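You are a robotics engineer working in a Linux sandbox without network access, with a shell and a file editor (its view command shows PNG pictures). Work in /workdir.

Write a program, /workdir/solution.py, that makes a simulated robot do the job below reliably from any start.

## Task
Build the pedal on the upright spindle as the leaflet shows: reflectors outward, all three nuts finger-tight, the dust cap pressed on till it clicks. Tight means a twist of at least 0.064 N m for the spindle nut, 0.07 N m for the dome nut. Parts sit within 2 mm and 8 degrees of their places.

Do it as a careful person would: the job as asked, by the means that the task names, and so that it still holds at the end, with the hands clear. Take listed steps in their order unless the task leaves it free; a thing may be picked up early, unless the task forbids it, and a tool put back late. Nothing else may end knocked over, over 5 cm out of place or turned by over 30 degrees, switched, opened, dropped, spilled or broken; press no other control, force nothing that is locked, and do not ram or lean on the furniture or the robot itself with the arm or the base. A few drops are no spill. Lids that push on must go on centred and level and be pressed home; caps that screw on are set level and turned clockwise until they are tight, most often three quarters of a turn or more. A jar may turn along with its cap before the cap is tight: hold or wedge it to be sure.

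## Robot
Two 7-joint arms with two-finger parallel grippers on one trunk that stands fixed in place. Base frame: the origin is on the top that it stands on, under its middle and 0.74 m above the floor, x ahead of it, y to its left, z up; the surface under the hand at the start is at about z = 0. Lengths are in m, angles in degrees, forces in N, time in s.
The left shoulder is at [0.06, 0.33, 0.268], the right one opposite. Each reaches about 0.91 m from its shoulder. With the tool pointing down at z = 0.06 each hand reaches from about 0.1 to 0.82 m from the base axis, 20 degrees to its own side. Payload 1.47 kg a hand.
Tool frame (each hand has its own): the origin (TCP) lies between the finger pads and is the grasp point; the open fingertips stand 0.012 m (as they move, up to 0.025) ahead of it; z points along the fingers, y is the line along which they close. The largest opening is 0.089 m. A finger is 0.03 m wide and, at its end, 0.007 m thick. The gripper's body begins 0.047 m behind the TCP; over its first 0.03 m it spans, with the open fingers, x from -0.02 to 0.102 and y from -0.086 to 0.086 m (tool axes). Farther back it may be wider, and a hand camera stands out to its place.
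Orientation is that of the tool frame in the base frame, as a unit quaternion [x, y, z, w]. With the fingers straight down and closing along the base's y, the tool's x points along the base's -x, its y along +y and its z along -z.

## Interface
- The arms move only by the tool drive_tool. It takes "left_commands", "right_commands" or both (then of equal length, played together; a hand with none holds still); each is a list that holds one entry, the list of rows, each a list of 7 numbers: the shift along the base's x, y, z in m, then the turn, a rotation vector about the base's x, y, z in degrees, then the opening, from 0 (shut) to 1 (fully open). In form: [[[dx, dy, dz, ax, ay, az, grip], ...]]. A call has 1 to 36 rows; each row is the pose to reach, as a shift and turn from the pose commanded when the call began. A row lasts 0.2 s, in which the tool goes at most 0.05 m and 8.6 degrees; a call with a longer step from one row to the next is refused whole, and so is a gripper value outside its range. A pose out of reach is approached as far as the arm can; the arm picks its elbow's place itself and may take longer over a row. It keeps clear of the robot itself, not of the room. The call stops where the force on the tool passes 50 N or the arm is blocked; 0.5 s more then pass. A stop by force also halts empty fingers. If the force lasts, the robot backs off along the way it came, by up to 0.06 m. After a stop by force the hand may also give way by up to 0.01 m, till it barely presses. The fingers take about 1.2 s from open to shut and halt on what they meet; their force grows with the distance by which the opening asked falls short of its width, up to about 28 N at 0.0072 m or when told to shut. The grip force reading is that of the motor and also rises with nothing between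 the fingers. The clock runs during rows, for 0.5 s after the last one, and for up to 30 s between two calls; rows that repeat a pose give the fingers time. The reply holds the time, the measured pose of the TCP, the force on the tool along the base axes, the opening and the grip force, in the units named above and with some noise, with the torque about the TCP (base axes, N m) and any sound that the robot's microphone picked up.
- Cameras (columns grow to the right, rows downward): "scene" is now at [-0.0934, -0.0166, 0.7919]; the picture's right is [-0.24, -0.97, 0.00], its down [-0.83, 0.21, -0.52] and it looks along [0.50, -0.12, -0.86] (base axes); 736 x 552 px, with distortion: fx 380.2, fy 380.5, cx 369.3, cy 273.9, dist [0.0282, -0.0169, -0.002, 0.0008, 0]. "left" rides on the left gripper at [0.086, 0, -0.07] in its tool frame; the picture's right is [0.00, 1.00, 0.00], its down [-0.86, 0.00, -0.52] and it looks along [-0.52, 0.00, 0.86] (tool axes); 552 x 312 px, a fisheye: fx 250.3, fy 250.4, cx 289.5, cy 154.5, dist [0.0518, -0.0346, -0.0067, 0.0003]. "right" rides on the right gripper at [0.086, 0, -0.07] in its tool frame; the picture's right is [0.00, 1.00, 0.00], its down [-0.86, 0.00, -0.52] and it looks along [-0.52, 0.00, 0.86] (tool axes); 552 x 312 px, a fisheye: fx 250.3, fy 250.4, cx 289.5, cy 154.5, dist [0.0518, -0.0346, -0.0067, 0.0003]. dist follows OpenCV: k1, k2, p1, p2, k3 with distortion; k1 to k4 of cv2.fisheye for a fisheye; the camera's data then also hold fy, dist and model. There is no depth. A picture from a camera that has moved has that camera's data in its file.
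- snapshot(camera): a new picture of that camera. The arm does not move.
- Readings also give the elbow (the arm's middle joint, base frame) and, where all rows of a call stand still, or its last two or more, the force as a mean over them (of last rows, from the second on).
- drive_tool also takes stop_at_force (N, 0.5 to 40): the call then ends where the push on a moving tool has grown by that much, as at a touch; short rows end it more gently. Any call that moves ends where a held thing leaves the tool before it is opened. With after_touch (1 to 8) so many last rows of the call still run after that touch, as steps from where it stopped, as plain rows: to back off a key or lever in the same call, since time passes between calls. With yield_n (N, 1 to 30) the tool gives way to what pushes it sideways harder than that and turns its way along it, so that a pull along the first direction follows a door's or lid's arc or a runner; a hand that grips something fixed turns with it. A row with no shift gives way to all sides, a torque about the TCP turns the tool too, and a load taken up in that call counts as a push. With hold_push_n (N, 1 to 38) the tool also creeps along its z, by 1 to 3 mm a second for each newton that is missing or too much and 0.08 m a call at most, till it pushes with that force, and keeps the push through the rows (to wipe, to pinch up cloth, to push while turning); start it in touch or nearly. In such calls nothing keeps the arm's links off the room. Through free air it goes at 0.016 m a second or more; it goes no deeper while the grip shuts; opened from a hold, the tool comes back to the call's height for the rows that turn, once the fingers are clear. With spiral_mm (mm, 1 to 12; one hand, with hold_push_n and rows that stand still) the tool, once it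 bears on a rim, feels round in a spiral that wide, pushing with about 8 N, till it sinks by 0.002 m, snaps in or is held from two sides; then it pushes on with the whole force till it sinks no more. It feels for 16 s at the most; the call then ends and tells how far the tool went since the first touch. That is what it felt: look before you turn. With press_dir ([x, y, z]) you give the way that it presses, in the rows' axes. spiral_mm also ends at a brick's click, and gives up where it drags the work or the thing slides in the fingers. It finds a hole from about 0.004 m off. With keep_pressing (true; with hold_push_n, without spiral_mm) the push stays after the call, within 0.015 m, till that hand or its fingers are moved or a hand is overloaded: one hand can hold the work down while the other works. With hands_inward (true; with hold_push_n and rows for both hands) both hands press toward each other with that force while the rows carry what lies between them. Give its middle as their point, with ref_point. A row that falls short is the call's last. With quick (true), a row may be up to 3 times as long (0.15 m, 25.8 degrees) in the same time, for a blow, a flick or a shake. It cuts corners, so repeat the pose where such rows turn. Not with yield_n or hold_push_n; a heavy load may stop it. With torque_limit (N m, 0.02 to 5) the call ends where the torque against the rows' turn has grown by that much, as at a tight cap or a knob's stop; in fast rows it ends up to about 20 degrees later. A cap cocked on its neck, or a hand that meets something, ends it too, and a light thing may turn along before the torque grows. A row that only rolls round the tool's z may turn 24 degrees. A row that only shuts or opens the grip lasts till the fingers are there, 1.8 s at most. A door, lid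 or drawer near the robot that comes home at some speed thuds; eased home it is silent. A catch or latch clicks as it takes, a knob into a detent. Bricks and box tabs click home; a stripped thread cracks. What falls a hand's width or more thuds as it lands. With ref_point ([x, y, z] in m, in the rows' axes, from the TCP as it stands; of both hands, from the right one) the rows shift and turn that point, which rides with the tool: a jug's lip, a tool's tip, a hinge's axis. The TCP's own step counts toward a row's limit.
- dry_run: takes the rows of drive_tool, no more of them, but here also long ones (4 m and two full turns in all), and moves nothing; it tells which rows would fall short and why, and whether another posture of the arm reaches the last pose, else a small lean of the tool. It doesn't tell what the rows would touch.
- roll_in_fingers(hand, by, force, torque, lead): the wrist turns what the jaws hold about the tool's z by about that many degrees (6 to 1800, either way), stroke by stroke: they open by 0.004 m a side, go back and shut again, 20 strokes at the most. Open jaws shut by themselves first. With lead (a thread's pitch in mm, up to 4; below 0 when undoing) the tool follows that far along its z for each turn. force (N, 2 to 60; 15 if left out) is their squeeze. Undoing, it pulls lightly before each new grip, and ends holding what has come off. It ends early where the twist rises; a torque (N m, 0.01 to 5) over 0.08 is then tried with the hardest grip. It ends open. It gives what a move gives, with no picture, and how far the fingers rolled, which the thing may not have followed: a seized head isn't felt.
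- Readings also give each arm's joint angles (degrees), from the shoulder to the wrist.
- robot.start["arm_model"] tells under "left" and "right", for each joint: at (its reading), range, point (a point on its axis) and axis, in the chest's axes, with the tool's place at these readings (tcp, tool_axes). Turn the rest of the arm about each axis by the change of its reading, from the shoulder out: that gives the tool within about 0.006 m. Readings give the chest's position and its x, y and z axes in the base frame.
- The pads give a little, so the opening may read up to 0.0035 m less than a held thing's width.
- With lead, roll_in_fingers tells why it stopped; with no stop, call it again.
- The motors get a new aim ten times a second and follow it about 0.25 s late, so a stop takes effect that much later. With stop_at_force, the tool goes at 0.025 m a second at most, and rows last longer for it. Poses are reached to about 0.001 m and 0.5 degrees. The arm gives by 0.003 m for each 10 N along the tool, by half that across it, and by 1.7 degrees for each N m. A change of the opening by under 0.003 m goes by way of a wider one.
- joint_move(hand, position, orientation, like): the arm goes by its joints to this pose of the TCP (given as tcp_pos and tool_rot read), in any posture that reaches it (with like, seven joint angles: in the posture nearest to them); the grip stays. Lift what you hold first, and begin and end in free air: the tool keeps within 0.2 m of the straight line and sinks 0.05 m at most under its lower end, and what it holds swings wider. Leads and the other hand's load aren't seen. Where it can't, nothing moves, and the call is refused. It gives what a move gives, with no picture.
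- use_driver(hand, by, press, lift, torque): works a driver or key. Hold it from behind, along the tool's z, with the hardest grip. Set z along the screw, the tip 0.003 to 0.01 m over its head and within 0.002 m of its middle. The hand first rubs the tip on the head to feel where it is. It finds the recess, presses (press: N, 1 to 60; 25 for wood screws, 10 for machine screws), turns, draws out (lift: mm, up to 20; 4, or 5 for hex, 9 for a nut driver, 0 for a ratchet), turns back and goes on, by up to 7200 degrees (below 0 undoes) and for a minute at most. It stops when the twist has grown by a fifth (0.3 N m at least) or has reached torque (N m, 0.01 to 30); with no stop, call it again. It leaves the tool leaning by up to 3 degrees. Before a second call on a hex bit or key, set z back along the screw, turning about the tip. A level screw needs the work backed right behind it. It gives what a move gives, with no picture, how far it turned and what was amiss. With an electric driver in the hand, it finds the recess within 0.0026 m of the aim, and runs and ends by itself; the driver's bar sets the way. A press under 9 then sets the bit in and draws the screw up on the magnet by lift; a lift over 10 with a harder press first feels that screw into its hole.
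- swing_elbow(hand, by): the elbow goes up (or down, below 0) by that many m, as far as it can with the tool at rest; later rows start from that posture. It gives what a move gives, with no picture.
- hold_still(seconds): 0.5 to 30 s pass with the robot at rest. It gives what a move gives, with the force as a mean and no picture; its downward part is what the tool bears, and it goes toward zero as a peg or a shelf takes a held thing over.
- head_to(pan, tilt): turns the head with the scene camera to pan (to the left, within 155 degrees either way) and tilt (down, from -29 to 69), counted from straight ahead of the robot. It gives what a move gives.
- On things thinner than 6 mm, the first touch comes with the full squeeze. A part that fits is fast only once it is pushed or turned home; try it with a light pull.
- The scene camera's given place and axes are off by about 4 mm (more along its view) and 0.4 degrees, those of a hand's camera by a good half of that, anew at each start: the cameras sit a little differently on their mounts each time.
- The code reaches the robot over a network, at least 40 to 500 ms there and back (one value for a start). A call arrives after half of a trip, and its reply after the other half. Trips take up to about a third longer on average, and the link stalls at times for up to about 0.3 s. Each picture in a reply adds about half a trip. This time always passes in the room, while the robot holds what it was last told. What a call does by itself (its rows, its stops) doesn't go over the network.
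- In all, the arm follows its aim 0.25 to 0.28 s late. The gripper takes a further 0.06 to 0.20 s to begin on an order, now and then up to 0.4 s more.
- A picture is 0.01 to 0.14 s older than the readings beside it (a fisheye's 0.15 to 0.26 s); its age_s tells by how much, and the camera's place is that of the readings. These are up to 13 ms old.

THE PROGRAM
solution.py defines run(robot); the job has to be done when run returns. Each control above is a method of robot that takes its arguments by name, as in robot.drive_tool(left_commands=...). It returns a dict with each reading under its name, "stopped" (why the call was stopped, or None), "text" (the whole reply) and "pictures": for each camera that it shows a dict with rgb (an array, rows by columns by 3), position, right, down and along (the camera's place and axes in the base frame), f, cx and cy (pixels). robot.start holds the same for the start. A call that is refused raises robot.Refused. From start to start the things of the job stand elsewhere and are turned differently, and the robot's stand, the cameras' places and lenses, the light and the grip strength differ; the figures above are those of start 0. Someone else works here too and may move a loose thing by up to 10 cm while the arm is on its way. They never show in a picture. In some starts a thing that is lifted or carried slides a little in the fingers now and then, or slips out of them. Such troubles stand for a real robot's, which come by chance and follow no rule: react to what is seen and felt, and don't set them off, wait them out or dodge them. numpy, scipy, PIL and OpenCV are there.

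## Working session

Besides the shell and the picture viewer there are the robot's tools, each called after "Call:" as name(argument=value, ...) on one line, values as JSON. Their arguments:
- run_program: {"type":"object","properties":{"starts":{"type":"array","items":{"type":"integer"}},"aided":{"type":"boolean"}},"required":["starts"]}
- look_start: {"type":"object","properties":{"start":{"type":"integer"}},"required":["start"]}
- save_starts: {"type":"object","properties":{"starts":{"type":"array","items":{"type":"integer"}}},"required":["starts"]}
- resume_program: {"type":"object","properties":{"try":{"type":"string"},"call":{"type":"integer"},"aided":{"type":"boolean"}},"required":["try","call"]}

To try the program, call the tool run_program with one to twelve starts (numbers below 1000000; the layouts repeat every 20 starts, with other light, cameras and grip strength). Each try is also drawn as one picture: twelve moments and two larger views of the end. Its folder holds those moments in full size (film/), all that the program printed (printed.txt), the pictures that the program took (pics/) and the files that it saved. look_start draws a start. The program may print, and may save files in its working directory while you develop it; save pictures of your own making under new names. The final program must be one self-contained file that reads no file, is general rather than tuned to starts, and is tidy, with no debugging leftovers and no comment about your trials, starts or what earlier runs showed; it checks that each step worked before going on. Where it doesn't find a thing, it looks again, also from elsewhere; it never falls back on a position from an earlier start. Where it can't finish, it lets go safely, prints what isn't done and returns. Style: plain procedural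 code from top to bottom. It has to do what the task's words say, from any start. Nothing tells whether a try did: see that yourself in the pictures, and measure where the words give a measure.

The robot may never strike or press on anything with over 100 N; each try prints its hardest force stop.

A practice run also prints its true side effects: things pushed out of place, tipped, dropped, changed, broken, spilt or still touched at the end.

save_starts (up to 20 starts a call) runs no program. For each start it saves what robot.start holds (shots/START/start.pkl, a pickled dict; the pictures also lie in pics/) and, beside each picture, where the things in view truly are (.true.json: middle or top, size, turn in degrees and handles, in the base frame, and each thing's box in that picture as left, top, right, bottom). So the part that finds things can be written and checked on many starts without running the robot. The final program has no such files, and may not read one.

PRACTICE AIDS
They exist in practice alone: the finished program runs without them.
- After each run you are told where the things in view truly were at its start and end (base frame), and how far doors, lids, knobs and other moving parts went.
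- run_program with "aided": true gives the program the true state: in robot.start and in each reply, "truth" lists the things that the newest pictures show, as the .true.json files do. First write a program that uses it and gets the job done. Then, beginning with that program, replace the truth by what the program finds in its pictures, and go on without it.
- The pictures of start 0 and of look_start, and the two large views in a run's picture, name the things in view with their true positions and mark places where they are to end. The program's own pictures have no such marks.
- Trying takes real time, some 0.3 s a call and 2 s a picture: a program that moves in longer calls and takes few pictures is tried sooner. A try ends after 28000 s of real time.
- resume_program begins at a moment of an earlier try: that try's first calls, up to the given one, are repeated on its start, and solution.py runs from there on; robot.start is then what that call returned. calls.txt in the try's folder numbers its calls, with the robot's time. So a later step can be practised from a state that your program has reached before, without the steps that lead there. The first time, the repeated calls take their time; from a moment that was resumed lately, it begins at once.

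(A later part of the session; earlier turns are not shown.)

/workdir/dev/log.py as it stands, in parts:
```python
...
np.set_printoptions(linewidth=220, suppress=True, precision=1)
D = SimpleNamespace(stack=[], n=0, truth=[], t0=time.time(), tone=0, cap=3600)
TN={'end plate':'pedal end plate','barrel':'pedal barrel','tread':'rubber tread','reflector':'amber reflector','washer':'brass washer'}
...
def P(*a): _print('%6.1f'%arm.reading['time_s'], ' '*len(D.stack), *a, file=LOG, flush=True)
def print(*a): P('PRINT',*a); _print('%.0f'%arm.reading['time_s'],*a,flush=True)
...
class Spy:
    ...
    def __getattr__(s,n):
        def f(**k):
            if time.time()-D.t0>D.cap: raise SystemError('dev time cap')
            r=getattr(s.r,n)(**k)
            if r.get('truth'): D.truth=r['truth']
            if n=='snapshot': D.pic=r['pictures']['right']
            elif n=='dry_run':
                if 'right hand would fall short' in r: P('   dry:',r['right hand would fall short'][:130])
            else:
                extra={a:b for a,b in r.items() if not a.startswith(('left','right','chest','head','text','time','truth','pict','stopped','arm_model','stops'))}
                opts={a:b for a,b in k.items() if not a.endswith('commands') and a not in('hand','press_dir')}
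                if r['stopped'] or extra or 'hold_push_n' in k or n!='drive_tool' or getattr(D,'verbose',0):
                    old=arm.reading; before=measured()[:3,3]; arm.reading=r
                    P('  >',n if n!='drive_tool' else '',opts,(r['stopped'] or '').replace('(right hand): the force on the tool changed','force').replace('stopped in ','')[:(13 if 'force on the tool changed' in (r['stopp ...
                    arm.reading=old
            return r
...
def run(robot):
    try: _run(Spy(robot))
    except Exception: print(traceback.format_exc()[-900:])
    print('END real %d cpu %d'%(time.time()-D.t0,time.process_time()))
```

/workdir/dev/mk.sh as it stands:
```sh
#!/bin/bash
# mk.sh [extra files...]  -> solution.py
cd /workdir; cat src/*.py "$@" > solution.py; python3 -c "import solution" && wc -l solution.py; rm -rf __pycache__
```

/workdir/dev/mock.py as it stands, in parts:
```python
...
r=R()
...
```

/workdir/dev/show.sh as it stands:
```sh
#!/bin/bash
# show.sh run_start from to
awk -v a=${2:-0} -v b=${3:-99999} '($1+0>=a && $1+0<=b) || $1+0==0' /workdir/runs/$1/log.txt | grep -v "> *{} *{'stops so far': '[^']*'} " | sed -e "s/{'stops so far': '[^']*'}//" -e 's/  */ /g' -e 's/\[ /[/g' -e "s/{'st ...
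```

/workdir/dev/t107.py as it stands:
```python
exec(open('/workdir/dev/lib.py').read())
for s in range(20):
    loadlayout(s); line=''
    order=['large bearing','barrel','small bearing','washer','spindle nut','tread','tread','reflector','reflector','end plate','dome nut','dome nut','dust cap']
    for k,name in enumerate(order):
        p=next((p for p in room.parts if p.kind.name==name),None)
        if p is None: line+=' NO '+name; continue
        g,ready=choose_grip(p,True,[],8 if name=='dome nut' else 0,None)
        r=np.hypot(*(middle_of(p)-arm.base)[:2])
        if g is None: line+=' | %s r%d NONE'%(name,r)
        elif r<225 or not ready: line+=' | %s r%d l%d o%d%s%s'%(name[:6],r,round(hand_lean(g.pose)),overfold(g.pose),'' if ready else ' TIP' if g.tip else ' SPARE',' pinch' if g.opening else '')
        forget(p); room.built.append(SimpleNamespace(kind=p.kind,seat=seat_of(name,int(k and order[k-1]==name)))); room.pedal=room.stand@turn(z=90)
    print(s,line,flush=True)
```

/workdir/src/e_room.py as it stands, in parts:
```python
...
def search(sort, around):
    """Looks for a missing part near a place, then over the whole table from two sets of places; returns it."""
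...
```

```bash
cd /workdir && dev/show.sh 041_start110 825 965 150 | grep -v "held view" | sed -e 's/side.* F /F /' -e 's/T \[.*\] gap/gap/' | head -40; echo;  dev/show.sh 041_start111 1140 1270 150 | grep -v "held view" | sed -e 's/side.* F /F /' -e 's/T \[.*\] gap/gap/' | head -36
```

```text
 834.6 in [0.3 -0.3 -6. ] foot [248.5 -109.5 111.6] 
 836.0 > f5 row 3 z 175.9 F [0.5, -0.6, 0.2] gap 24.4 foot [249. -108.2 110.2] 
 840.5 > f5 row 7 z 175.7 F [-0.5, -0.4, 0.5] gap 24.4 foot [247.9 -110.4 110. ] 
 845.2 > f5 row 7 z 176.1 F [0.7, -0.2, 0.9] gap 24.4 foot [249.5 -110.3 110.4] 
 850.0 > f5 row 8 z 175.8 F [-0.5, -0.6, 1.0] gap 24.4 foot [248.4 -108. 110.1] 
 854.6 > f5 row 7 z 175.8 F [0.2, 0.6, 0.3] gap 23.8 foot [247.3 -110.4 110.1] 
 859.5 > f5 row 9 z 175.9 F [-0.6, 0.1, 0.3] gap 23.8 foot [249.6 -109.7 110.2] 
 864.1 > f5 row 7 z 175.8 F [-0.1, -0.6, -0.6] gap 23.8 foot [248.3 -108.6 110.1] 
 868.9 > f5 row 8 z 175.8 F [0.2, -0.4, 0.6] gap 23.8 foot [247.8 -110.4 110.1] 
 873.7 > f5 row 8 z 175.8 F [0.1, -0.6, 0.2] gap 23.8 foot [249.4 -109.2 110.1] 
 878.2 > f5 row 6 z 176.0 F [0.2, -0.1, 0.2] gap 23.8 foot [247.6 -109.1 110.3] 
 882.9 > f5 row 7 z 175.7 F [-0.1, -0.2, 0.3] gap 23.8 foot [248.9 -110.3 110. ] 
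 887.6 > f5 row 7 z 176.0 F [-0.4, -0.3, 0.3] gap 23.8 foot [249.4 -108.6 110.3] 
 892.4 > f5 row 8 z 176.0 F [0.7, 0.4, 0.0] gap 23.8 foot [246.5 -110.6 110.3] 
 897.1 > f5 row 8 z 175.8 F [-0.1, 0.6, 0.5] gap 23.8 foot [248.5 -109.9 110.1] 
 901.9 > f5 row 8 z 175.4 F [0.0, 0.0, -0.4] gap 23.8 foot [247.8 -109. 109.7] 
 906.3 > f5 row 6 z 175.9 F [-0.5, -0.3, 0.4] gap 23.8 foot [248.6 -109.9 110.2] 
 910.5 > f5 row 5 z 175.7 F [0.0, 0.7, 0.1] gap 23.8 foot [248.7 -108.8 110. ] 
 914.8 > f5 row 5 z 175.9 F [-0.1, -0.2, 0.4] gap 23.8 foot [248. -110.2 110.2] 
 919.7 > f5 row 8 z 175.8 F [0.7, 0.3, 0.2] gap 23.8 foot [249. -110.3 110.1] 
 924.2 > f5 row 7 z 176.0 F [0.6, -0.3, -0.1] gap 23.8 foot [247.9 -108.9 110.3] 
 929.0 > f5 row 8 z 175.9 F [-0.3, -0.9, 1.0] gap 23.8 foot [247.8 -110.4 110.2] 
 933.9 > f5 row 8 z 175.8 F [0.0, 0.2, 1.3] gap 23.8 foot [250. -109.9 110.1] 
 938.9 > f5 row 9 z 175.2 F [0.2, -0.3, 0.1] gap 23.8 foot [247.6 -108.7 109.5] 
 942.8 > f5 row 4 z 176.0 F [-0.1, -0.4, 0.0] gap 23.8 foot [248.7 -110.6 110.3] 
 947.4 > f5 row 7 z 175.9 F [0.6, -0.6, 0.1] gap 23.8 foot [249.1 -108.5 110.2] 
 959.6 slid foot [248.4 -109.8 46.8] 

1140.7 in [1.1 -1.4 -4.6] foot [349.5 -160.6 113. ] 
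1142.4 > f5 row 4 z 176.7 F [-0.3, 0.8, 0.5] gap 23.8 foot [349.8 -160.3 109.6] 
1148.0 > f5 row 8 z 176.9 F [0.6, -0.3, 0.2] gap 23.8 foot [348. -160.1 109.8] 
1153.7 > f5 row 8 z 176.8 F [-0.1, 3.6, 0.0] gap 23.8 foot [350.3 -161. 109.7] 
1159.2 > f5 row 8 z 176.9 F [0.4, 0.9, 0.0] gap 23.8 foot [350.3 -160.4 109.8] 
1164.6 > f5 row 7 z 176.8 F [0.3, 0.2, 0.3] gap 23.8 foot [348.9 -160.7 109.7] 
1170.4 > f5 row 9 z 177.1 F [0.5, -0.2, 0.3] gap 23.8 foot [349.8 -160.4 110. ] 
1175.7 > f5 row 6 z 176.8 F [-0.3, 0.3, 1.1] gap 23.8 foot [349.3 -159.3 109.7] 
1181.7 > f5 row 10 z 176.8 F [-0.7, 1.8, -0.6] gap 23.8 foot [349.5 -160.9 109.7] 
1187.0 > f5 row 6 z 176.9 F [-0.3, 0.3, 0.4] gap 23.8 foot [349.5 -160.7 109.8] 
1192.7 > f5 row 8 z 176.8 F [0.0, -0.2, -0.4] gap 23.8 foot [348.5 -159.2 109.7] 
1198.3 > f5 row 8 z 176.8 F [0.2, 0.0, 1.0] gap 23.8 foot [350.4 -160.7 109.7] 
1203.8 > f5 row 8 z 176.8 F [0.0, -0.1, 1.1] gap 23.8 foot [350. -159.1 109.7] 
1208.9 > f5 row 6 z 176.9 F [0.6, -0.2, 0.7] gap 23.8 foot [348. -160. 109.8] 
1214.6 > f5 row 9 z 176.9 F [0.5, 0.2, 0.8] gap 23.8 foot [348.8 -160.4 109.8] 
1228.5 > f5 row 7 z 115.7 F [0.3, 0.2, 0.6] gap 23.8 foot [349.2 -159.7 48.6] 
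1233.1 > f5 row 3 z 115.9 F [0.0, 0.1, 0.3] gap 23.8 foot [350.7 -160.3 48.8] 
1238.6 > f5 row 7 z 115.9 F [0.6, 1.0, 0.4] gap 23.8 foot [350.3 -160.2 48.8] 
1243.4 > f5 row 4 z 115.9 F [-0.3, 0.0, 0.9] gap 23.8 foot [351. -160. 48.8] 
1249.2 > f5 row 7 z 115.7 F [0.7, 0.9, 1.1] gap 23.8 foot [349.4 -160.5 48.6] 
1254.7 > f5 row 7 z 115.6 F [0.2, -0.7, 0.1] gap 23.8 foot [349.4 -160.3 48.5] 
1254.7 slid foot [349.4 -160.3 48.5] 
1259.9 > f4 row 14 z 112.7 F [0.3, 1.3, 0.1] gap 23.8 foot [348.2 -160.2 45.6] 
1259.9 in [-0.2 -0.8 -3.6] foot [348.2 -160.2 45.6] 
```

```bash
cd /workdir && export OMP_NUM_THREADS=1 && sed -e '1a overfold=lambda p:0' -e 's/range(20)/(2,3,4,6,7,10,11,12)/' dev/t107.py > /tmp/t.py && python3 /tmp/t.py | grep -o "^[0-9]*\|[a-z]* [a-z]* r[0-9]* NONE" | tr '\n' ' '; echo; cat > dev/t108.py <<'E'
import re,glob,collections
H=collections.defaultdict(list)
for f in sorted(glob.glob('runs/03[3-9]_*/log.txt')+glob.glob('runs/04[01]_*/log.txt')):
    step=None; zs=[]
    for l in open(f):
        w=l.split()
        if len(w)<2: continue
        if w[1].startswith('fit_'): step=w[1]; zs=[]
        elif w[1] in('in','picked'): zs=[]
        elif "'stop_at_force': 5}" in l and 'force' in l[40:] and 'foot' in l: zs.append(float(re.search(r'foot \[([^\]]*)\]',l)[1].split()[2]))
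        elif w[1]=='slid' or 'sticks on' in l and w[1]=='TROUBLE':
            c=collections.Counter(int(round(z/5)*5) for z in zs); H[step].append(('!' if w[1]!='slid' else '')+(','.join('%dx%d'%(n,z) for z,n in c.items()) or '0')); zs=[]
for k,v in H.items(): print(k,len(v),[x for x in v if x!='0'])
E
python3 dev/t108.py; grep -n "^BARREL\|^TREAD" -A4 src/c_shapes.py
```

```text
2 dome nut r252 NONE 3 dome nut r423 NONE 4 dome nut r200 NONE 6 dome nut r196 NONE 7 dome nut r227 NONE 10 dome nut r247 NONE 11 dome nut r337 NONE 12 dome nut r238 NONE 
fit_large_bearing 45 ['1x120', '1x120', '4x120', '1x75', '1x120', '1x110']
fit_barrel 44 ['1x35', '1x35', '1x40', '25x40', '1x35', '1x35', '5x40', '1x35', '1x35', '1x35', '13x40', '1x40', '1x35', '1x40', '8x40']
fit_small_bearing 42 ['1x120', '1x120', '1x120', '1x120', '1x120', '1x120', '1x120', '1x120', '3x130,1x125,1x120', '1x120', '1x120']
fit_washer 31 ['1x125']
fit_tread 77 ['3x110', '3x110,11x50', '6x110', '4x110,14x50', '3x110,9x50', '1x50', '6x110', '!20x110', '4x110,12x50', '6x110', '4x110', '2x110', '4x110', '6x110,3x50', '1x110', '1x50', '2x110,1x50', '1x110,1x50', '1x50', '20x110', '3x110', '1x110', '4x110,1x50', '2x110', '7x110', '1x110,1x50', '1x110', '2x110,1x80,5x70,1x75,1x60,1x45', '2x110', '1x110,1x50', '3x110', '3x110', '3x110,1x50', '1x110,1x50', '1x110', '1x110', '1x110', '7x110,2x50', '1x110', '1x110', '2x110', '4x110', '3x110', '5x50', '1x110', '2x50', '25x110', '1x110', '14x110,6x50', '14x110', '2x110']
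fit_reflector 70 ['!0']
fit_end_plate 30 ['1x110', '1x110', '1x110', '1x110']
fit_dust_cap 25 ['!20x135', '8x125', '!47x130,3x135', '1x125']
102:BARREL = make_shape([block(86, 29, 8, 10.5, chamfer=1.5), cylinder(21, 10.5, 83.5), cylinder(26, 0, 8)]
103-                    + [cylinder(5, 10.5, 81.5, x, corners=16) for x in (-ROD_RADIUS, ROD_RADIUS)],
104-                    [(ring(16.5, 83.5), 1)], spacing=3.5)
105:TREAD = make_shape([block(18.6, 24, 0, 62, -2.7), block(5.4, 3.7, 0, 62, 9.3, 10.15), block(5.4, 3.7, 0, 62, 9.3, -10.15),
106-                    block(1.7, 1.8, 0, 62, 11.15, 7.4), block(1.7, 1.8, 0, 62, 11.15, -7.4)],
107-                   [(ring(6, z, corners=12), side) for z, side in ((62, 1), (0, -1))])
108:TREAD_END = SimpleNamespace(edges=TREAD.edges[TREAD.edges[:, 0, 2] > 61.9], solids=TREAD.solids)
109-REFLECTOR = make_shape([block(3, 16, 0, 61)])
110-END_PLATE = make_shape([block(86, 29, 0, 2.5, chamfer=1.5)],
111-                       [(line, side) for z, side in ((2.5, 1), (0, -1))
112-                        for line in (ring(22, z), ring(5.9, z, -ROD_RADIUS, corners=12), ring(5.9, z, ROD_RADIUS, corners=12))],
```

```bash
cd /workdir && export OMP_NUM_THREADS=1 OPENBLAS_NUM_THREADS=1 && python3 - <<'E'
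s=open('/workdir/dev/log.py').read()
s=s.replace("'arm_model','stops'))}","'arm_model','stops','hardest'))}\n                if r['right_elbow'][2]<D.low-0.01: D.low=r['right_elbow'][2]; P('  ELBOW',r['right_elbow'],r['right_joint angles'],r['right_tcp_pos'])\n                for a in extra:\n                    if 'leant' in a or 'struck' in a: print(a,r['right_elbow'],r['right_tcp_pos']); P(r['right_joint angles'])")
s=s.replace("tone=0, cap=3600)","tone=0, cap=3600, low=0.4)").replace("print('END real %d cpu %d'%(time.time()-D.t0,time.process_time()))","print('END real %d cpu %d elbow %.2f'%(time.time()-D.t0,time.process_time(),D.low))")
open('/workdir/dev/log.py','w').write(s)
E
dev/mk.sh dev/log.py; python3 dev/mock.py | tail -3; rm -rf bak/src_045; cp -r src bak/src_045
```

```text
2515 solution.py
1453 Not done: dust cap, because the dust cap could not be fitted.
1456 END real 18 cpu 18 elbow 0.40
1456 calls 1456
```

Call:
run_program(starts=[124,125,129,130,131,133,134,137,138,139], aided=false)

```text
start 124: the program ran to its end; ended at 2108 s after 1431 calls; force stops 1, the hardest at 50 N; side effects: none; picture: runs/045_start124/film.png
truly, at the start (base frame, m): large bearing middle [0.286, 0.009, 0.025], turned -90.0 degrees; pedal barrel middle [0.421, -0.196, 0.042], turned -92.0 degrees; small bearing middle [0.286, -0.059, 0.025], turned -90.0 degrees; brass washer middle [0.346, 0.009, 0.023], turned -90.0 degrees; pedal end plate middle [0.228, -0.341, 0.019], turned -86.0 degrees; rubber tread middle [0.471, -0.416, 0.031], turned 33.0 degrees; amber reflector middle [0.284, -0.369, 0.041], turned 4.0 degrees; rubber tread middle [0.252, -0.18, 0.031], turned -49.0 degrees; amber reflector middle [0.28, -0.305, 0.041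], turned 4.0 degrees; spindle nut middle [0.346, -0.059, 0.025], turned -90.0 degrees; dust cap middle [0.173, -0.103, 0.01], turned 151.0 degrees; dome nut middle [0.319, -0.123, 0.007], turned 27.0 degrees; dome nut middle [0.185, -0.175, 0.007], turned 55.0 degrees; shiny twenty-eight-tooth sprocket middle [0.403, 0.11, 0.065], turned -90.0 degrees; spoke guard middle [0.451, 0.11, 0.077], turned -90.0 degrees; shiny twenty-tooth sprocket middle [0.306, 0.11, 0.049], turned -90.0 degrees
truly, at the end (base frame, m): large bearing middle [0.348, -0.18, 0.039], turned -128.0 degrees; pedal barrel middle [0.348, -0.179, 0.078], turned -96.0 degrees; small bearing middle [0.348, -0.18, 0.118], turned -129.0 degrees; pedal end plate middle [0.348, -0.179, 0.109], turned -95.0 degrees; rubber tread middle [0.345, -0.208, 0.077], turned -95.0 degrees; amber reflector middle [0.352, -0.141, 0.076], turned 85.0 degrees; rubber tread middle [0.351, -0.15, 0.077], turned 85.0 degrees; amber reflector middle [0.344, -0.216, 0.076], turned 86.0 degrees; spindle nut middle [0.348, -0.18, 0.126], turned -163.0 degrees; dust cap middle [0.173, -0.103, 0.01], turned 151.0 degrees; dome nut middle [0.237, -0.102, 0.007], turned 17.0 degrees; dome nut middle [0.35, -0.15, 0.117], turned 102.0 degrees; peg board middle [0.358, -0.025, 0.019], turned -90.0 degrees; peg board middle [0.259, -0.339, 0.012], turned -86.0 degrees; lockring middle [0.253, 0.4, 0.007], turned -90.0 degrees; peg board middle [0.353, 0.488, 0.015], turned -90.0 degrees
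1410 Trying again: the dome nut is not where it was.
1435 Trying again: the dome nut is not where it was.
1450 Trying again: the hand can't get at the dome nut.
1807 Trying again: the fingers missed the dome nut.
1820 Trying again: the hand can't get at the dome nut.
1856 Trying again: the hand can't get at the dome nut.
1894 Trying again: the hand can't get at the dome nut.
1931 Trying again: the hand can't get at the dome nut.
1968 Trying again: the hand can't get at the dome nut.
2010 Trying again: the hand can't get at the dome nut.
2096 Trying again: the hand can't get at the dome nut.
2101 Not done: dome nut, dust cap, because the dome nut could not be fitted.
2108 END real 1515 cpu 72 elbow 0.25

start 125: the program ran to its end; ended at 1607 s after 1146 calls; force stops 0; side effects: none; picture: runs/045_start125/film.png
truly, at the start (base frame, m): large bearing middle [0.186, 0.059, 0.025], turned -90.0 degrees; pedal barrel middle [0.344, -0.137, 0.042], turned 133.0 degrees; small bearing middle [0.186, -0.009, 0.025], turned -90.0 degrees; brass washer middle [0.246, 0.059, 0.023], turned -90.0 degrees; pedal end plate middle [0.226, -0.285, 0.019], turned -90.0 degrees; rubber tread middle [0.162, -0.409, 0.031], turned 107.0 degrees; amber reflector middle [0.28, -0.317, 0.041], turned 0.0 degrees; rubber tread middle [0.308, -0.29, 0.041], turned -1.0 degrees; amber reflector middle [0.28, -0.253, 0.041], turned 0.0 degrees; spindle nut middle [0.246, -0.009, 0.025], turned -90.0 degrees; dust cap middle [0.017, -0.208, 0.01], turned 56.0 degrees; dome nut middle [0.142, -0.083, 0.007], turned 137.0 degrees; dome nut middle [0.319, -0.381, 0.007], turned 25.0 degrees; leaflet middle [0.528, -0.097, 0.133], turned -91.0 degrees; spoke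 guard middle [0.351, 0.16, 0.077], turned -90.0 degrees; shiny twenty-eight-tooth sprocket middle [0.303, 0.16, 0.065], turned -90.0 degrees
truly, at the end (base frame, m): large bearing middle [0.248, -0.13, 0.039], turned -73.0 degrees; pedal barrel middle [0.248, -0.13, 0.078], turned 90.0 degrees; small bearing middle [0.248, -0.13, 0.118], turned -124.0 degrees; brass washer middle [0.248, -0.13, 0.122], turned -119.0 degrees; pedal end plate middle [0.248, -0.129, 0.109], turned 90.0 degrees; rubber tread middle [0.248, -0.159, 0.077], turned -88.0 degrees; amber reflector middle [0.249, -0.167, 0.076], turned 91.0 degrees; rubber tread middle [0.248, -0.1, 0.077], turned 89.0 degrees; amber reflector middle [0.248, -0.092, 0.076], turned 90.0 degrees; spindle nut middle [0.248, -0.13, 0.126], turned -122.0 degrees; dust cap middle [0.248, -0.13, 0.126], turned 32.0 degrees; dome nut middle [0.248, -0.159, 0.117], turned -136.0 degrees; dome nut middle [0.248, -0.101, 0.117], turned 46.0 degrees; peg board middle [0.258, -0.286, 0.012], turned -90.0 degrees; peg board middle [0.258, 0.025, 0.019], turned -90.0 degrees; leaflet middle [0.528, -0.097, 0.133], turned -91.0 degrees
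621 Trying again: the hand fell short.
1603 The pedal is built.
1607 END real 1254 cpu 40 elbow 0.35

start 129: the program ran to its end; ended at 1696 s after 1168 calls; force stops 0; side effects: none; picture: runs/045_start129/film.png
truly, at the start (base frame, m): large bearing middle [0.194, -0.222, 0.025], turned -86.0 degrees; pedal barrel middle [0.147, -0.467, 0.042], turned -56.0 degrees; small bearing middle [0.199, -0.29, 0.025], turned -86.0 degrees; brass washer middle [0.254, -0.218, 0.023], turned -86.0 degrees; pedal end plate middle [0.326, -0.535, 0.019], turned -90.0 degrees; rubber tread middle [0.272, -0.634, 0.031], turned 12.0 degrees; amber reflector middle [0.38, -0.567, 0.041], turned 0.0 degrees; rubber tread middle [0.159, -0.588, 0.031], turned 168.0 degrees; amber reflector middle [0.38, -0.503, 0.041], turned 0.0 degrees; spindle nut middle [0.258, -0.286, 0.025], turned -86.0 degrees; dust cap middle [0.283, -0.375, 0.01], turned -54.0 degrees; dome nut middle [0.428, -0.556, 0.017], turned 59.0 degrees; dome nut middle [0.281, -0.581, 0.017], turned -146.0 degrees; spoke guard middle [0.451, -0.09, 0.077], turned -90.0 degrees; shiny twenty-eight-tooth sprocket middle [0.403, -0.09, 0.065], turned -90.0 degrees; circuit board middle [0.1, -0.721, 0.023], turned -90.0 degrees
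truly, at the end (base frame, m): large bearing middle [0.348, -0.38, 0.039], turned -142.0 degrees; pedal barrel middle [0.349, -0.38, 0.078], turned -91.0 degrees; small bearing middle [0.348, -0.38, 0.118], turned -101.0 degrees; brass washer middle [0.348, -0.38, 0.122], turned -119.0 degrees; pedal end plate middle [0.349, -0.38, 0.109], turned -90.0 degrees; rubber tread middle [0.349, -0.409, 0.077], turned -91.0 degrees; amber reflector middle [0.349, -0.342, 0.076], turned -91.0 degrees; rubber tread middle [0.349, -0.351, 0.077], turned 89.0 degrees; amber reflector middle [0.349, -0.417, 0.076], turned 89.0 degrees; spindle nut middle [0.348, -0.38, 0.126], turned -104.0 degrees; dust cap middle [0.349, -0.38, 0.126], turned -142.0 degrees; dome nut middle [0.349, -0.351, 0.117], turned 168.0 degrees; dome nut middle [0.349, -0.409, 0.117], turned -135.0 degrees; leaflet middle [0.596, -0.424, 0.133], turned -94.0 degrees; peg board middle [0.268, -0.251, 0.019], turned -86.0 degrees; peg board middle [0.358, -0.536, 0.012], turned -90.0 degrees
1692 The pedal is built.
1696 END real 1282 cpu 43 elbow 0.24

start 130: the program ran to its end; ended at 3140 s after 2132 calls; force stops 0; side effects: none; picture: runs/045_start130/film.png
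truly, at the start (base frame, m): large bearing middle [0.095, 0.058, 0.025], turned -80.0 degrees; pedal barrel middle [0.339, 0.019, 0.042], turned 35.0 degrees; small bearing middle [0.108, -0.009, 0.025], turned -80.0 degrees; brass washer middle [0.154, 0.069, 0.023], turned -80.0 degrees; pedal end plate middle [0.221, -0.277, 0.019], turned -91.0 degrees; rubber tread middle [0.386, -0.08, 0.031], turned -107.0 degrees; amber reflector middle [0.274, -0.31, 0.041], turned -1.0 degrees; rubber tread middle [0.073, -0.189, 0.031], turned 9.0 degrees; amber reflector middle [0.275, -0.246, 0.041], turned -1.0 degrees; spindle nut middle [0.167, 0.002, 0.025], turned -80.0 degrees; dust cap middle [0.333, -0.09, 0.01], turned -53.0 degrees; dome nut middle [0.147, -0.099, 0.007], turned 155.0 degrees; dome nut middle [0.392, -0.128, 0.007], turned -121.0 degrees; spoke guard middle [0.351, 0.21, 0.077], turned -90.0 degrees; shiny twenty-eight-tooth sprocket middle [0.303, 0.21, 0.065], turned -90.0 degrees; leaflet middle [0.53, -0.056, 0.133], turned -92.0 degrees
truly, at the end (base frame, m): large bearing middle [0.248, -0.08, 0.039], turned -79.0 degrees; pedal barrel middle [0.248, -0.079, 0.078], turned 90.0 degrees; small bearing middle [0.248, -0.08, 0.118], turned 169.0 degrees; brass washer middle [0.248, -0.08, 0.122], turned -102.0 degrees; pedal end plate middle [0.248, -0.079, 0.109], turned 90.0 degrees; rubber tread middle [0.248, -0.05, 0.077], turned 89.0 degrees; amber reflector middle [0.248, -0.116, 0.076], turned 88.0 degrees; rubber tread middle [0.248, -0.108, 0.077], turned -92.0 degrees; amber reflector middle [0.249, -0.041, 0.076], turned 89.0 degrees; spindle nut middle [0.248, -0.08, 0.126], turned -104.0 degrees; dust cap middle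 [0.248, -0.079, 0.126], turned 44.0 degrees; dome nut middle [0.248, -0.108, 0.117], turned -133.0 degrees; dome nut middle [0.248, -0.05, 0.117], turned -135.0 degrees; peg board middle [0.172, 0.038, 0.019], turned -80.0 degrees; sprocket spacer middle [0.285, 0.332, 0.027], turned -90.0 degrees; sprocket spacer middle [0.221, 0.332, 0.027], turned -90.0 degrees
942 Trying again: the reflector slipped out of the fingers.
1202 the right forearm leant on something, up to 4 N [0.1708, -0.2745, 0.5377] [0.2984, -0.2605, 0.0457]
1223 Trying again: the reflector slipped out of the fingers.
3135 The pedal is built.
3140 END real 2126 cpu 94 elbow 0.24

start 131: the program ran to its end; ended at 2208 s after 1374 calls; force stops 0; side effects: none; picture: runs/045_start131/film.png
truly, at the start (base frame, m): large bearing middle [0.286, 0.059, 0.025], turned -90.0 degrees; pedal barrel middle [0.439, -0.172, 0.042], turned 54.0 degrees; small bearing middle [0.286, -0.009, 0.025], turned -90.0 degrees; brass washer middle [0.346, 0.059, 0.023], turned -90.0 degrees; pedal end plate middle [0.218, -0.316, 0.019], turned -75.0 degrees; rubber tread middle [0.265, -0.148, 0.012], turned -75.0 degrees; amber reflector middle [0.279, -0.333, 0.041], turned 15.0 degrees; rubber tread middle [0.408, -0.083, 0.031], turned -169.0 degrees; amber reflector middle [0.262, -0.271, 0.041], turned 15.0 degrees; spindle nut middle [0.346, -0.009, 0.025], turned -90.0 degrees; dust cap middle [0.537, 0.106, 0.01], turned -155.0 degrees; dome nut middle [0.475, -0.407, 0.007], turned 61.0 degrees; dome nut middle [0.284, -0.077, 0.007], turned 39.0 degrees; spoke guard middle [0.451, 0.16, 0.077], turned -90.0 degrees; shiny twenty-eight-tooth sprocket middle [0.403, 0.16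, 0.065], turned -90.0 degrees; shiny twenty-tooth sprocket middle [0.306, 0.16, 0.049], turned -90.0 degrees
truly, at the end (base frame, m): large bearing middle [0.348, -0.13, 0.039], turned -97.0 degrees; pedal barrel middle [0.348, -0.129, 0.078], turned 89.0 degrees; small bearing middle [0.348, -0.13, 0.118], turned -101.0 degrees; brass washer middle [0.348, -0.13, 0.122], turned -119.0 degrees; pedal end plate middle [0.348, -0.129, 0.109], turned -90.0 degrees; rubber tread middle [0.348, -0.1, 0.077], turned 89.0 degrees; amber reflector middle [0.348, -0.091, 0.076], turned 89.0 degrees; rubber tread middle [0.348, -0.159, 0.077], turned -90.0 degrees; amber reflector middle [0.348, -0.167, 0.076], turned 89.0 degrees; spindle nut middle [0.348, -0.13, 0.126], turned -105.0 degrees; dust cap middle [0.348, -0.129, 0.126], turned -104.0 degrees; dome nut middle [0.349, -0.1, 0.117], turned -137.0 degrees; dome nut middle [0.348, -0.158, 0.117], turned 164.0 degrees; peg board middle [0.358, 0.025, 0.019], turned -90.0 degrees; lockring middle [0.253, 0.45, 0.007], turned -90.0 degrees; axle end cap middle [0.253, 0.37, 0.01], turned -90.0 degrees
2203 The pedal is built.
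2208 END real 1528 cpu 56 elbow 0.32

start 133: the program ran to its end; ended at 1710 s after 1178 calls; force stops 0; side effects: none; picture: runs/045_start133/film.png
truly, at the start (base frame, m): large bearing middle [0.195, 0.05, 0.025], turned -91.0 degrees; pedal barrel middle [0.031, -0.155, 0.042], turned -51.0 degrees; small bearing middle [0.194, -0.018, 0.025], turned -91.0 degrees; brass washer middle [0.255, 0.048, 0.023], turned -91.0 degrees; pedal end plate middle [0.224, -0.3, 0.019], turned -93.0 degrees; rubber tread middle [0.406, -0.377, 0.031], turned 30.0 degrees; amber reflector middle [0.277, -0.335, 0.041], turned -3.0 degrees; rubber tread middle [0.363, -0.179, 0.031], turned 64.0 degrees; amber reflector middle [0.28, -0.271, 0.041], turned -3.0 degrees; spindle nut middle [0.254, -0.02, 0.025], turned -91.0 degrees; dust cap middle [0.309, -0.165, 0.01], turned -128.0 degrees; dome nut middle [0.324, -0.096, 0.007], turned 60.0 degrees; dome nut middle [0.324, -0.256, 0.017], turned 119.0 degrees; leaflet middle [0.505, -0.108, 0.133], turned -91.0 degrees; peg board middle [0.256, -0.302, 0.012], turned -93.0 degrees; spoke guard middle [0.351, 0.16, 0.077], turned -90.0 degrees
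truly, at the end (base frame, m): large bearing middle [0.248, -0.13, 0.039], turned -99.0 degrees; pedal barrel middle [0.248, -0.129, 0.078], turned -90.0 degrees; small bearing middle [0.248, -0.13, 0.118], turned -123.0 degrees; brass washer middle [0.248, -0.13, 0.122], turned -105.0 degrees; pedal end plate middle [0.247, -0.129, 0.109], turned 90.0 degrees; rubber tread middle [0.248, -0.1, 0.077], turned 91.0 degrees; amber reflector middle [0.248, -0.167, 0.076], turned -91.0 degrees; rubber tread middle [0.248, -0.158, 0.077], turned -91.0 degrees; amber reflector middle [0.247, -0.092, 0.076], turned 91.0 degrees; spindle nut middle [0.248, -0.13, 0.126], turned -105.0 degrees; dust cap middle [0.248, -0.129, 0.126], turned 174.0 degrees; dome nut middle [0.248, -0.158, 0.117], turned 46.0 degrees; dome nut middle [0.248, -0.1, 0.117], turned -16.0 degrees; peg board middle [0.266, 0.014, 0.019], turned -91.0 degrees; leaflet middle [0.505, -0.108, 0.133], turned -91.0 degrees; peg board middle [0.256, -0.302, 0.012], turned -93.0 degrees
1706 The pedal is built.
1710 END real 1347 cpu 47 elbow 0.33

start 134: the program ran to its end; ended at 1857 s after 1169 calls; force stops 0; side effects: none; picture: runs/045_start134/film.png
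truly, at the start (base frame, m): large bearing middle [0.281, 0.106, 0.025], turned -95.0 degrees; pedal barrel middle [0.179, -0.145, 0.042], turned 5.0 degrees; small bearing middle [0.275, 0.038, 0.025], turned -95.0 degrees; brass washer middle [0.34, 0.101, 0.023], turned -95.0 degrees; pedal end plate middle [0.338, -0.238, 0.019], turned -92.0 degrees; rubber tread middle [0.234, -0.339, 0.031], turned -68.0 degrees; amber reflector middle [0.391, -0.273, 0.041], turned -2.0 degrees; rubber tread middle [0.158, 0.002, 0.031], turned 55.0 degrees; amber reflector middle [0.394, -0.209, 0.041], turned -2.0 degrees; spindle nut middle [0.335, 0.033, 0.025], turned -95.0 degrees; dust cap middle [0.5, -0.358, 0.01], turned -127.0 degrees; dome nut middle [0.388, -0.241, 0.017], turned 131.0 degrees; dome nut middle [0.194, -0.216, 0.007], turned 74.0 degrees; spoke guard middle [0.451, 0.21, 0.077], turned -90.0 degrees; shiny twenty-eight-tooth sprocket middle [0.403, 0.21, 0.065], turned -90.0 degrees; shiny twenty-tooth sprocket middle [0.306, 0.21, 0.049], turned -90.0 degrees
truly, at the end (base frame, m): large bearing middle [0.348, -0.08, 0.039], turned -120.0 degrees; pedal barrel middle [0.348, -0.08, 0.078], turned -90.0 degrees; small bearing middle [0.348, -0.08, 0.118], turned -124.0 degrees; brass washer middle [0.348, -0.08, 0.122], turned -131.0 degrees; pedal end plate middle [0.347, -0.08, 0.109], turned -90.0 degrees; rubber tread middle [0.347, -0.051, 0.077], turned 90.0 degrees; amber reflector middle [0.347, -0.043, 0.076], turned 90.0 degrees; rubber tread middle [0.348, -0.109, 0.077], turned -90.0 degrees; amber reflector middle [0.348, -0.118, 0.076], turned 90.0 degrees; spindle nut middle [0.348, -0.08, 0.126], turned -105.0 degrees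; dust cap middle [0.347, -0.08, 0.127], turned -133.0 degrees; dome nut middle [0.347, -0.109, 0.117], turned -70.0 degrees; dome nut middle [0.348, -0.051, 0.117], turned 159.0 degrees; leaflet middle [0.591, -0.068, 0.133], turned -91.0 degrees; peg board middle [0.349, 0.066, 0.019], turned -95.0 degrees; peg board middle [0.371, -0.24, 0.012], turned -92.0 degrees
1138 Trying again: the fingers missed the dome nut.
1852 The pedal is built.
1857 END real 1356 cpu 42 elbow 0.39

start 137: the program ran to its end; ended at 2321 s after 1737 calls; force stops 0; side effects: none; picture: runs/045_start137/film.png
truly, at the start (base frame, m): large bearing middle [0.193, -0.02, 0.025], turned -82.0 degrees; pedal barrel middle [0.45, -0.08, 0.042], turned -179.0 degrees; small bearing middle [0.202, -0.087, 0.025], turned -82.0 degrees; brass washer middle [0.253, -0.012, 0.023], turned -82.0 degrees; pedal end plate middle [0.324, -0.311, 0.019], turned -93.0 degrees; rubber tread middle [0.361, -0.453, 0.031], turned -128.0 degrees; amber reflector middle [0.377, -0.346, 0.041], turned -3.0 degrees; rubber tread middle [0.139, -0.24, 0.031], turned -97.0 degrees; amber reflector middle [0.38, -0.282, 0.041], turned -3.0 degrees; spindle nut middle [0.262, -0.079, 0.025], turned -82.0 degrees; dust cap middle [0.161, -0.367, 0.01], turned 115.0 degrees; dome nut middle [0.463, -0.425, 0.007], turned -147.0 degrees; dome nut middle [0.493, -0.175, 0.007], turned -41.0 degrees; spoke guard middle [0.451, 0.11, 0.077], turned -90.0 degrees; shiny twenty-eight-tooth sprocket middle [0.403, 0.11, 0.065], turned -90.0 degrees; leaflet middle [0.627, -0.18, 0.133], turned -90.0 degrees
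truly, at the end (base frame, m): large bearing middle [0.348, -0.18, 0.039], turned -129.0 degrees; pedal barrel middle [0.348, -0.18, 0.078], turned 90.0 degrees; small bearing middle [0.348, -0.18, 0.118], turned -101.0 degrees; brass washer middle [0.348, -0.18, 0.122], turned -101.0 degrees; pedal end plate middle [0.348, -0.181, 0.109], turned -90.0 degrees; rubber tread middle [0.348, -0.152, 0.077], turned 89.0 degrees; amber reflector middle [0.349, -0.218, 0.076], turned -88.0 degrees; rubber tread middle [0.348, -0.21, 0.077], turned -88.0 degrees; amber reflector middle [0.348, -0.143, 0.076], turned 88.0 degrees; spindle nut middle [0.348, -0.18, 0.126], turned -105.0 degrees; dust cap middle [0.349, -0.18, 0.127], turned -1.0 degrees; dome nut middle [0.348, -0.151, 0.117], turned -72.0 degrees; dome nut middle [0.348, -0.209, 0.117], turned -71.0 degrees; peg board middle [0.355, -0.313, 0.012], turned -93.0 degrees; peg board middle [0.27, -0.045, 0.019], turned -83.0 degrees; lockring middle [0.253, 0.4, 0.007], turned -90.0 degrees
919 Trying again: the tread finds no way on.
1030 Trying again: a finger met something beside the tread.
2160 Trying again: the dust cap slipped out of the fingers.
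2317 The pedal is built.
2321 END real 1757 cpu 59 elbow 0.22

start 138: the program ran to its end; ended at 2058 s after 1324 calls; force stops 0; side effects: none; picture: runs/045_start138/film.png
truly, at the start (base frame, m): large bearing middle [0.167, 0.053, 0.025], turned -94.0 degrees; pedal barrel middle [0.202, -0.138, 0.042], turned -96.0 degrees; small bearing middle [0.162, -0.015, 0.025], turned -94.0 degrees; brass washer middle [0.227, 0.049, 0.023], turned -94.0 degrees; pedal end plate middle [0.235, -0.284, 0.019], turned -100.0 degrees; rubber tread middle [0.265, -0.14, 0.037], turned -177.0 degrees; amber reflector middle [0.283, -0.325, 0.041], turned -10.0 degrees; rubber tread middle [0.369, -0.148, 0.031], turned 72.0 degrees; amber reflector middle [0.294, -0.262, 0.041], turned -10.0 degrees; spindle nut middle [0.222, -0.019, 0.025], turned -94.0 degrees; dust cap middle [0.061, -0.077, 0.01], turned 18.0 degrees; dome nut middle [0.402, -0.375, 0.007], turned -44.0 degrees; dome nut middle [0.203, -0.42, 0.007], turned -90.0 degrees; leaflet middle [0.578, -0.139, 0.133], turned -91.0 degrees; spoke guard middle [0.401, 0.16, 0.077], turned -90.0 degrees; peg board middle [0.267, -0.29, 0.012], turned -100.0 degrees
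truly, at the end (base frame, m): large bearing middle [0.298, -0.13, 0.039], turned -124.0 degrees; pedal barrel middle [0.298, -0.13, 0.078], turned -89.0 degrees; small bearing middle [0.298, -0.13, 0.118], turned -123.0 degrees; brass washer middle [0.298, -0.13, 0.122], turned -110.0 degrees; pedal end plate middle [0.298, -0.13, 0.109], turned -90.0 degrees; rubber tread middle [0.299, -0.159, 0.077], turned -89.0 degrees; amber reflector middle [0.299, -0.167, 0.076], turned 92.0 degrees; rubber tread middle [0.298, -0.1, 0.077], turned 89.0 degrees; amber reflector middle [0.298, -0.091, 0.076], turned 89.0 degrees; spindle nut middle [0.298, -0.13, 0.126], turned -121.0 degrees; dust cap middle [0.299, -0.13, 0.127], turned -11.0 degrees; dome nut middle [0.298, -0.101, 0.117], turned 107.0 degrees; dome nut middle [0.299, -0.159, 0.117], turned 47.0 degrees; peg board middle [0.236, 0.014, 0.019], turned -94.0 degrees; peg board middle [0.266, -0.29, 0.012], turned -100.0 degrees; lockring middle [0.203, 0.45, 0.007], turned -90.0 degrees
1218 Trying again: the dome nut is not where it was.
1243 Trying again: the dome nut is not where it was.
1620 Trying again: the dome nut is not where it was.
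2053 The pedal is built.
2058 END real 1400 cpu 52 elbow 0.36

start 139: the program ran to its end; ended at 1829 s after 1218 calls; force stops 0; side effects: none; picture: runs/045_start139/film.png
truly, at the start (base frame, m): large bearing middle [0.286, -0.041, 0.025], turned -90.0 degrees; pedal barrel middle [0.495, -0.071, 0.042], turned 92.0 degrees; small bearing middle [0.286, -0.109, 0.025], turned -90.0 degrees; brass washer middle [0.346, -0.041, 0.023], turned -90.0 degrees; pedal end plate middle [0.316, -0.422, 0.019], turned -93.0 degrees; rubber tread middle [0.225, -0.225, 0.031], turned 5.0 degrees; amber reflector middle [0.368, -0.457, 0.041], turned -3.0 degrees; rubber tread middle [0.253, -0.321, 0.031], turned 59.0 degrees; amber reflector middle [0.372, -0.393, 0.041], turned -3.0 degrees; spindle nut middle [0.346, -0.109, 0.025], turned -90.0 degrees; dust cap middle [0.181, -0.362, 0.01], turned -6.0 degrees; dome nut middle [0.237, -0.281, 0.007], turned 77.0 degrees; dome nut middle [0.411, -0.379, 0.017], turned 33.0 degrees; spoke guard middle [0.451, 0.06, 0.077], turned -90.0 degrees; shiny twenty-eight-tooth sprocket middle [0.403, 0.06, 0.065], turned -90.0 degrees; shiny sixteen-tooth sprocket middle [0.354, 0.06, 0.041], turned -90.0 degrees
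truly, at the end (base frame, m): large bearing middle [0.348, -0.23, 0.039], turned -121.0 degrees; pedal barrel middle [0.349, -0.23, 0.078], turned 90.0 degrees; small bearing middle [0.348, -0.23, 0.118], turned -125.0 degrees; brass washer middle [0.348, -0.23, 0.122], turned -119.0 degrees; pedal end plate middle [0.348, -0.23, 0.109], turned -90.0 degrees; rubber tread middle [0.348, -0.201, 0.077], turned 91.0 degrees; amber reflector middle [0.349, -0.267, 0.076], turned 91.0 degrees; rubber tread middle [0.348, -0.259, 0.077], turned -89.0 degrees; amber reflector middle [0.348, -0.192, 0.076], turned 91.0 degrees; spindle nut middle [0.348, -0.23, 0.126], turned -105.0 degrees; dust cap middle [0.349, -0.23, 0.126], turned 64.0 degrees; dome nut middle [0.349, -0.259, 0.117], turned -14.0 degrees; dome nut middle [0.348, -0.201, 0.117], turned 165.0 degrees; peg board middle [0.358, -0.075, 0.019], turned -90.0 degrees; leaflet middle [0.627, -0.23, 0.133], turned -90.0 degrees; peg board middle [0.347, -0.424, 0.012], turned -93.0 degrees
271 Trying again: the barrel slipped out of the fingers.
1825 The pedal is built.
1829 END real 1328 cpu 47 elbow 0.27
```

```bash
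cd /workdir; ls; ls runs 2>/dev/null | tail -15; cat dev/show.sh; wc -l src/*.py
```

```text
bak
data
dev
log.txt
pics
runs
shots
solution.py
src
start0
041_start112
041_start113
042_start104
043_start112
044_start105
045_start124
045_start125
045_start129
045_start130
045_start131
045_start133
045_start134
045_start137
045_start138
045_start139
#!/bin/bash
# show.sh run_start from to
awk -v a=${2:-0} -v b=${3:-99999} '($1+0>=a && $1+0<=b) || $1+0==0' /workdir/runs/$1/log.txt | grep -v "> *{} *{'stops so far': '[^']*'} " | sed -e "s/{'stops so far': '[^']*'}//" -e 's/  */ /g' -e 's/\[ /[/g' -e "s/{'stop_at_force': \([0-9.]*\)}/f\1/" -e 's/true-bel/tb/' -e 's/ force b* *z/ z/' | cut -c1-${4:-190}
   306 src/a_motion.py
   153 src/b_camera.py
   205 src/c_shapes.py
   489 src/d_find.py
   324 src/e_room.py
   363 src/f_hand.py
   569 src/g_build.py
  2409 total
```

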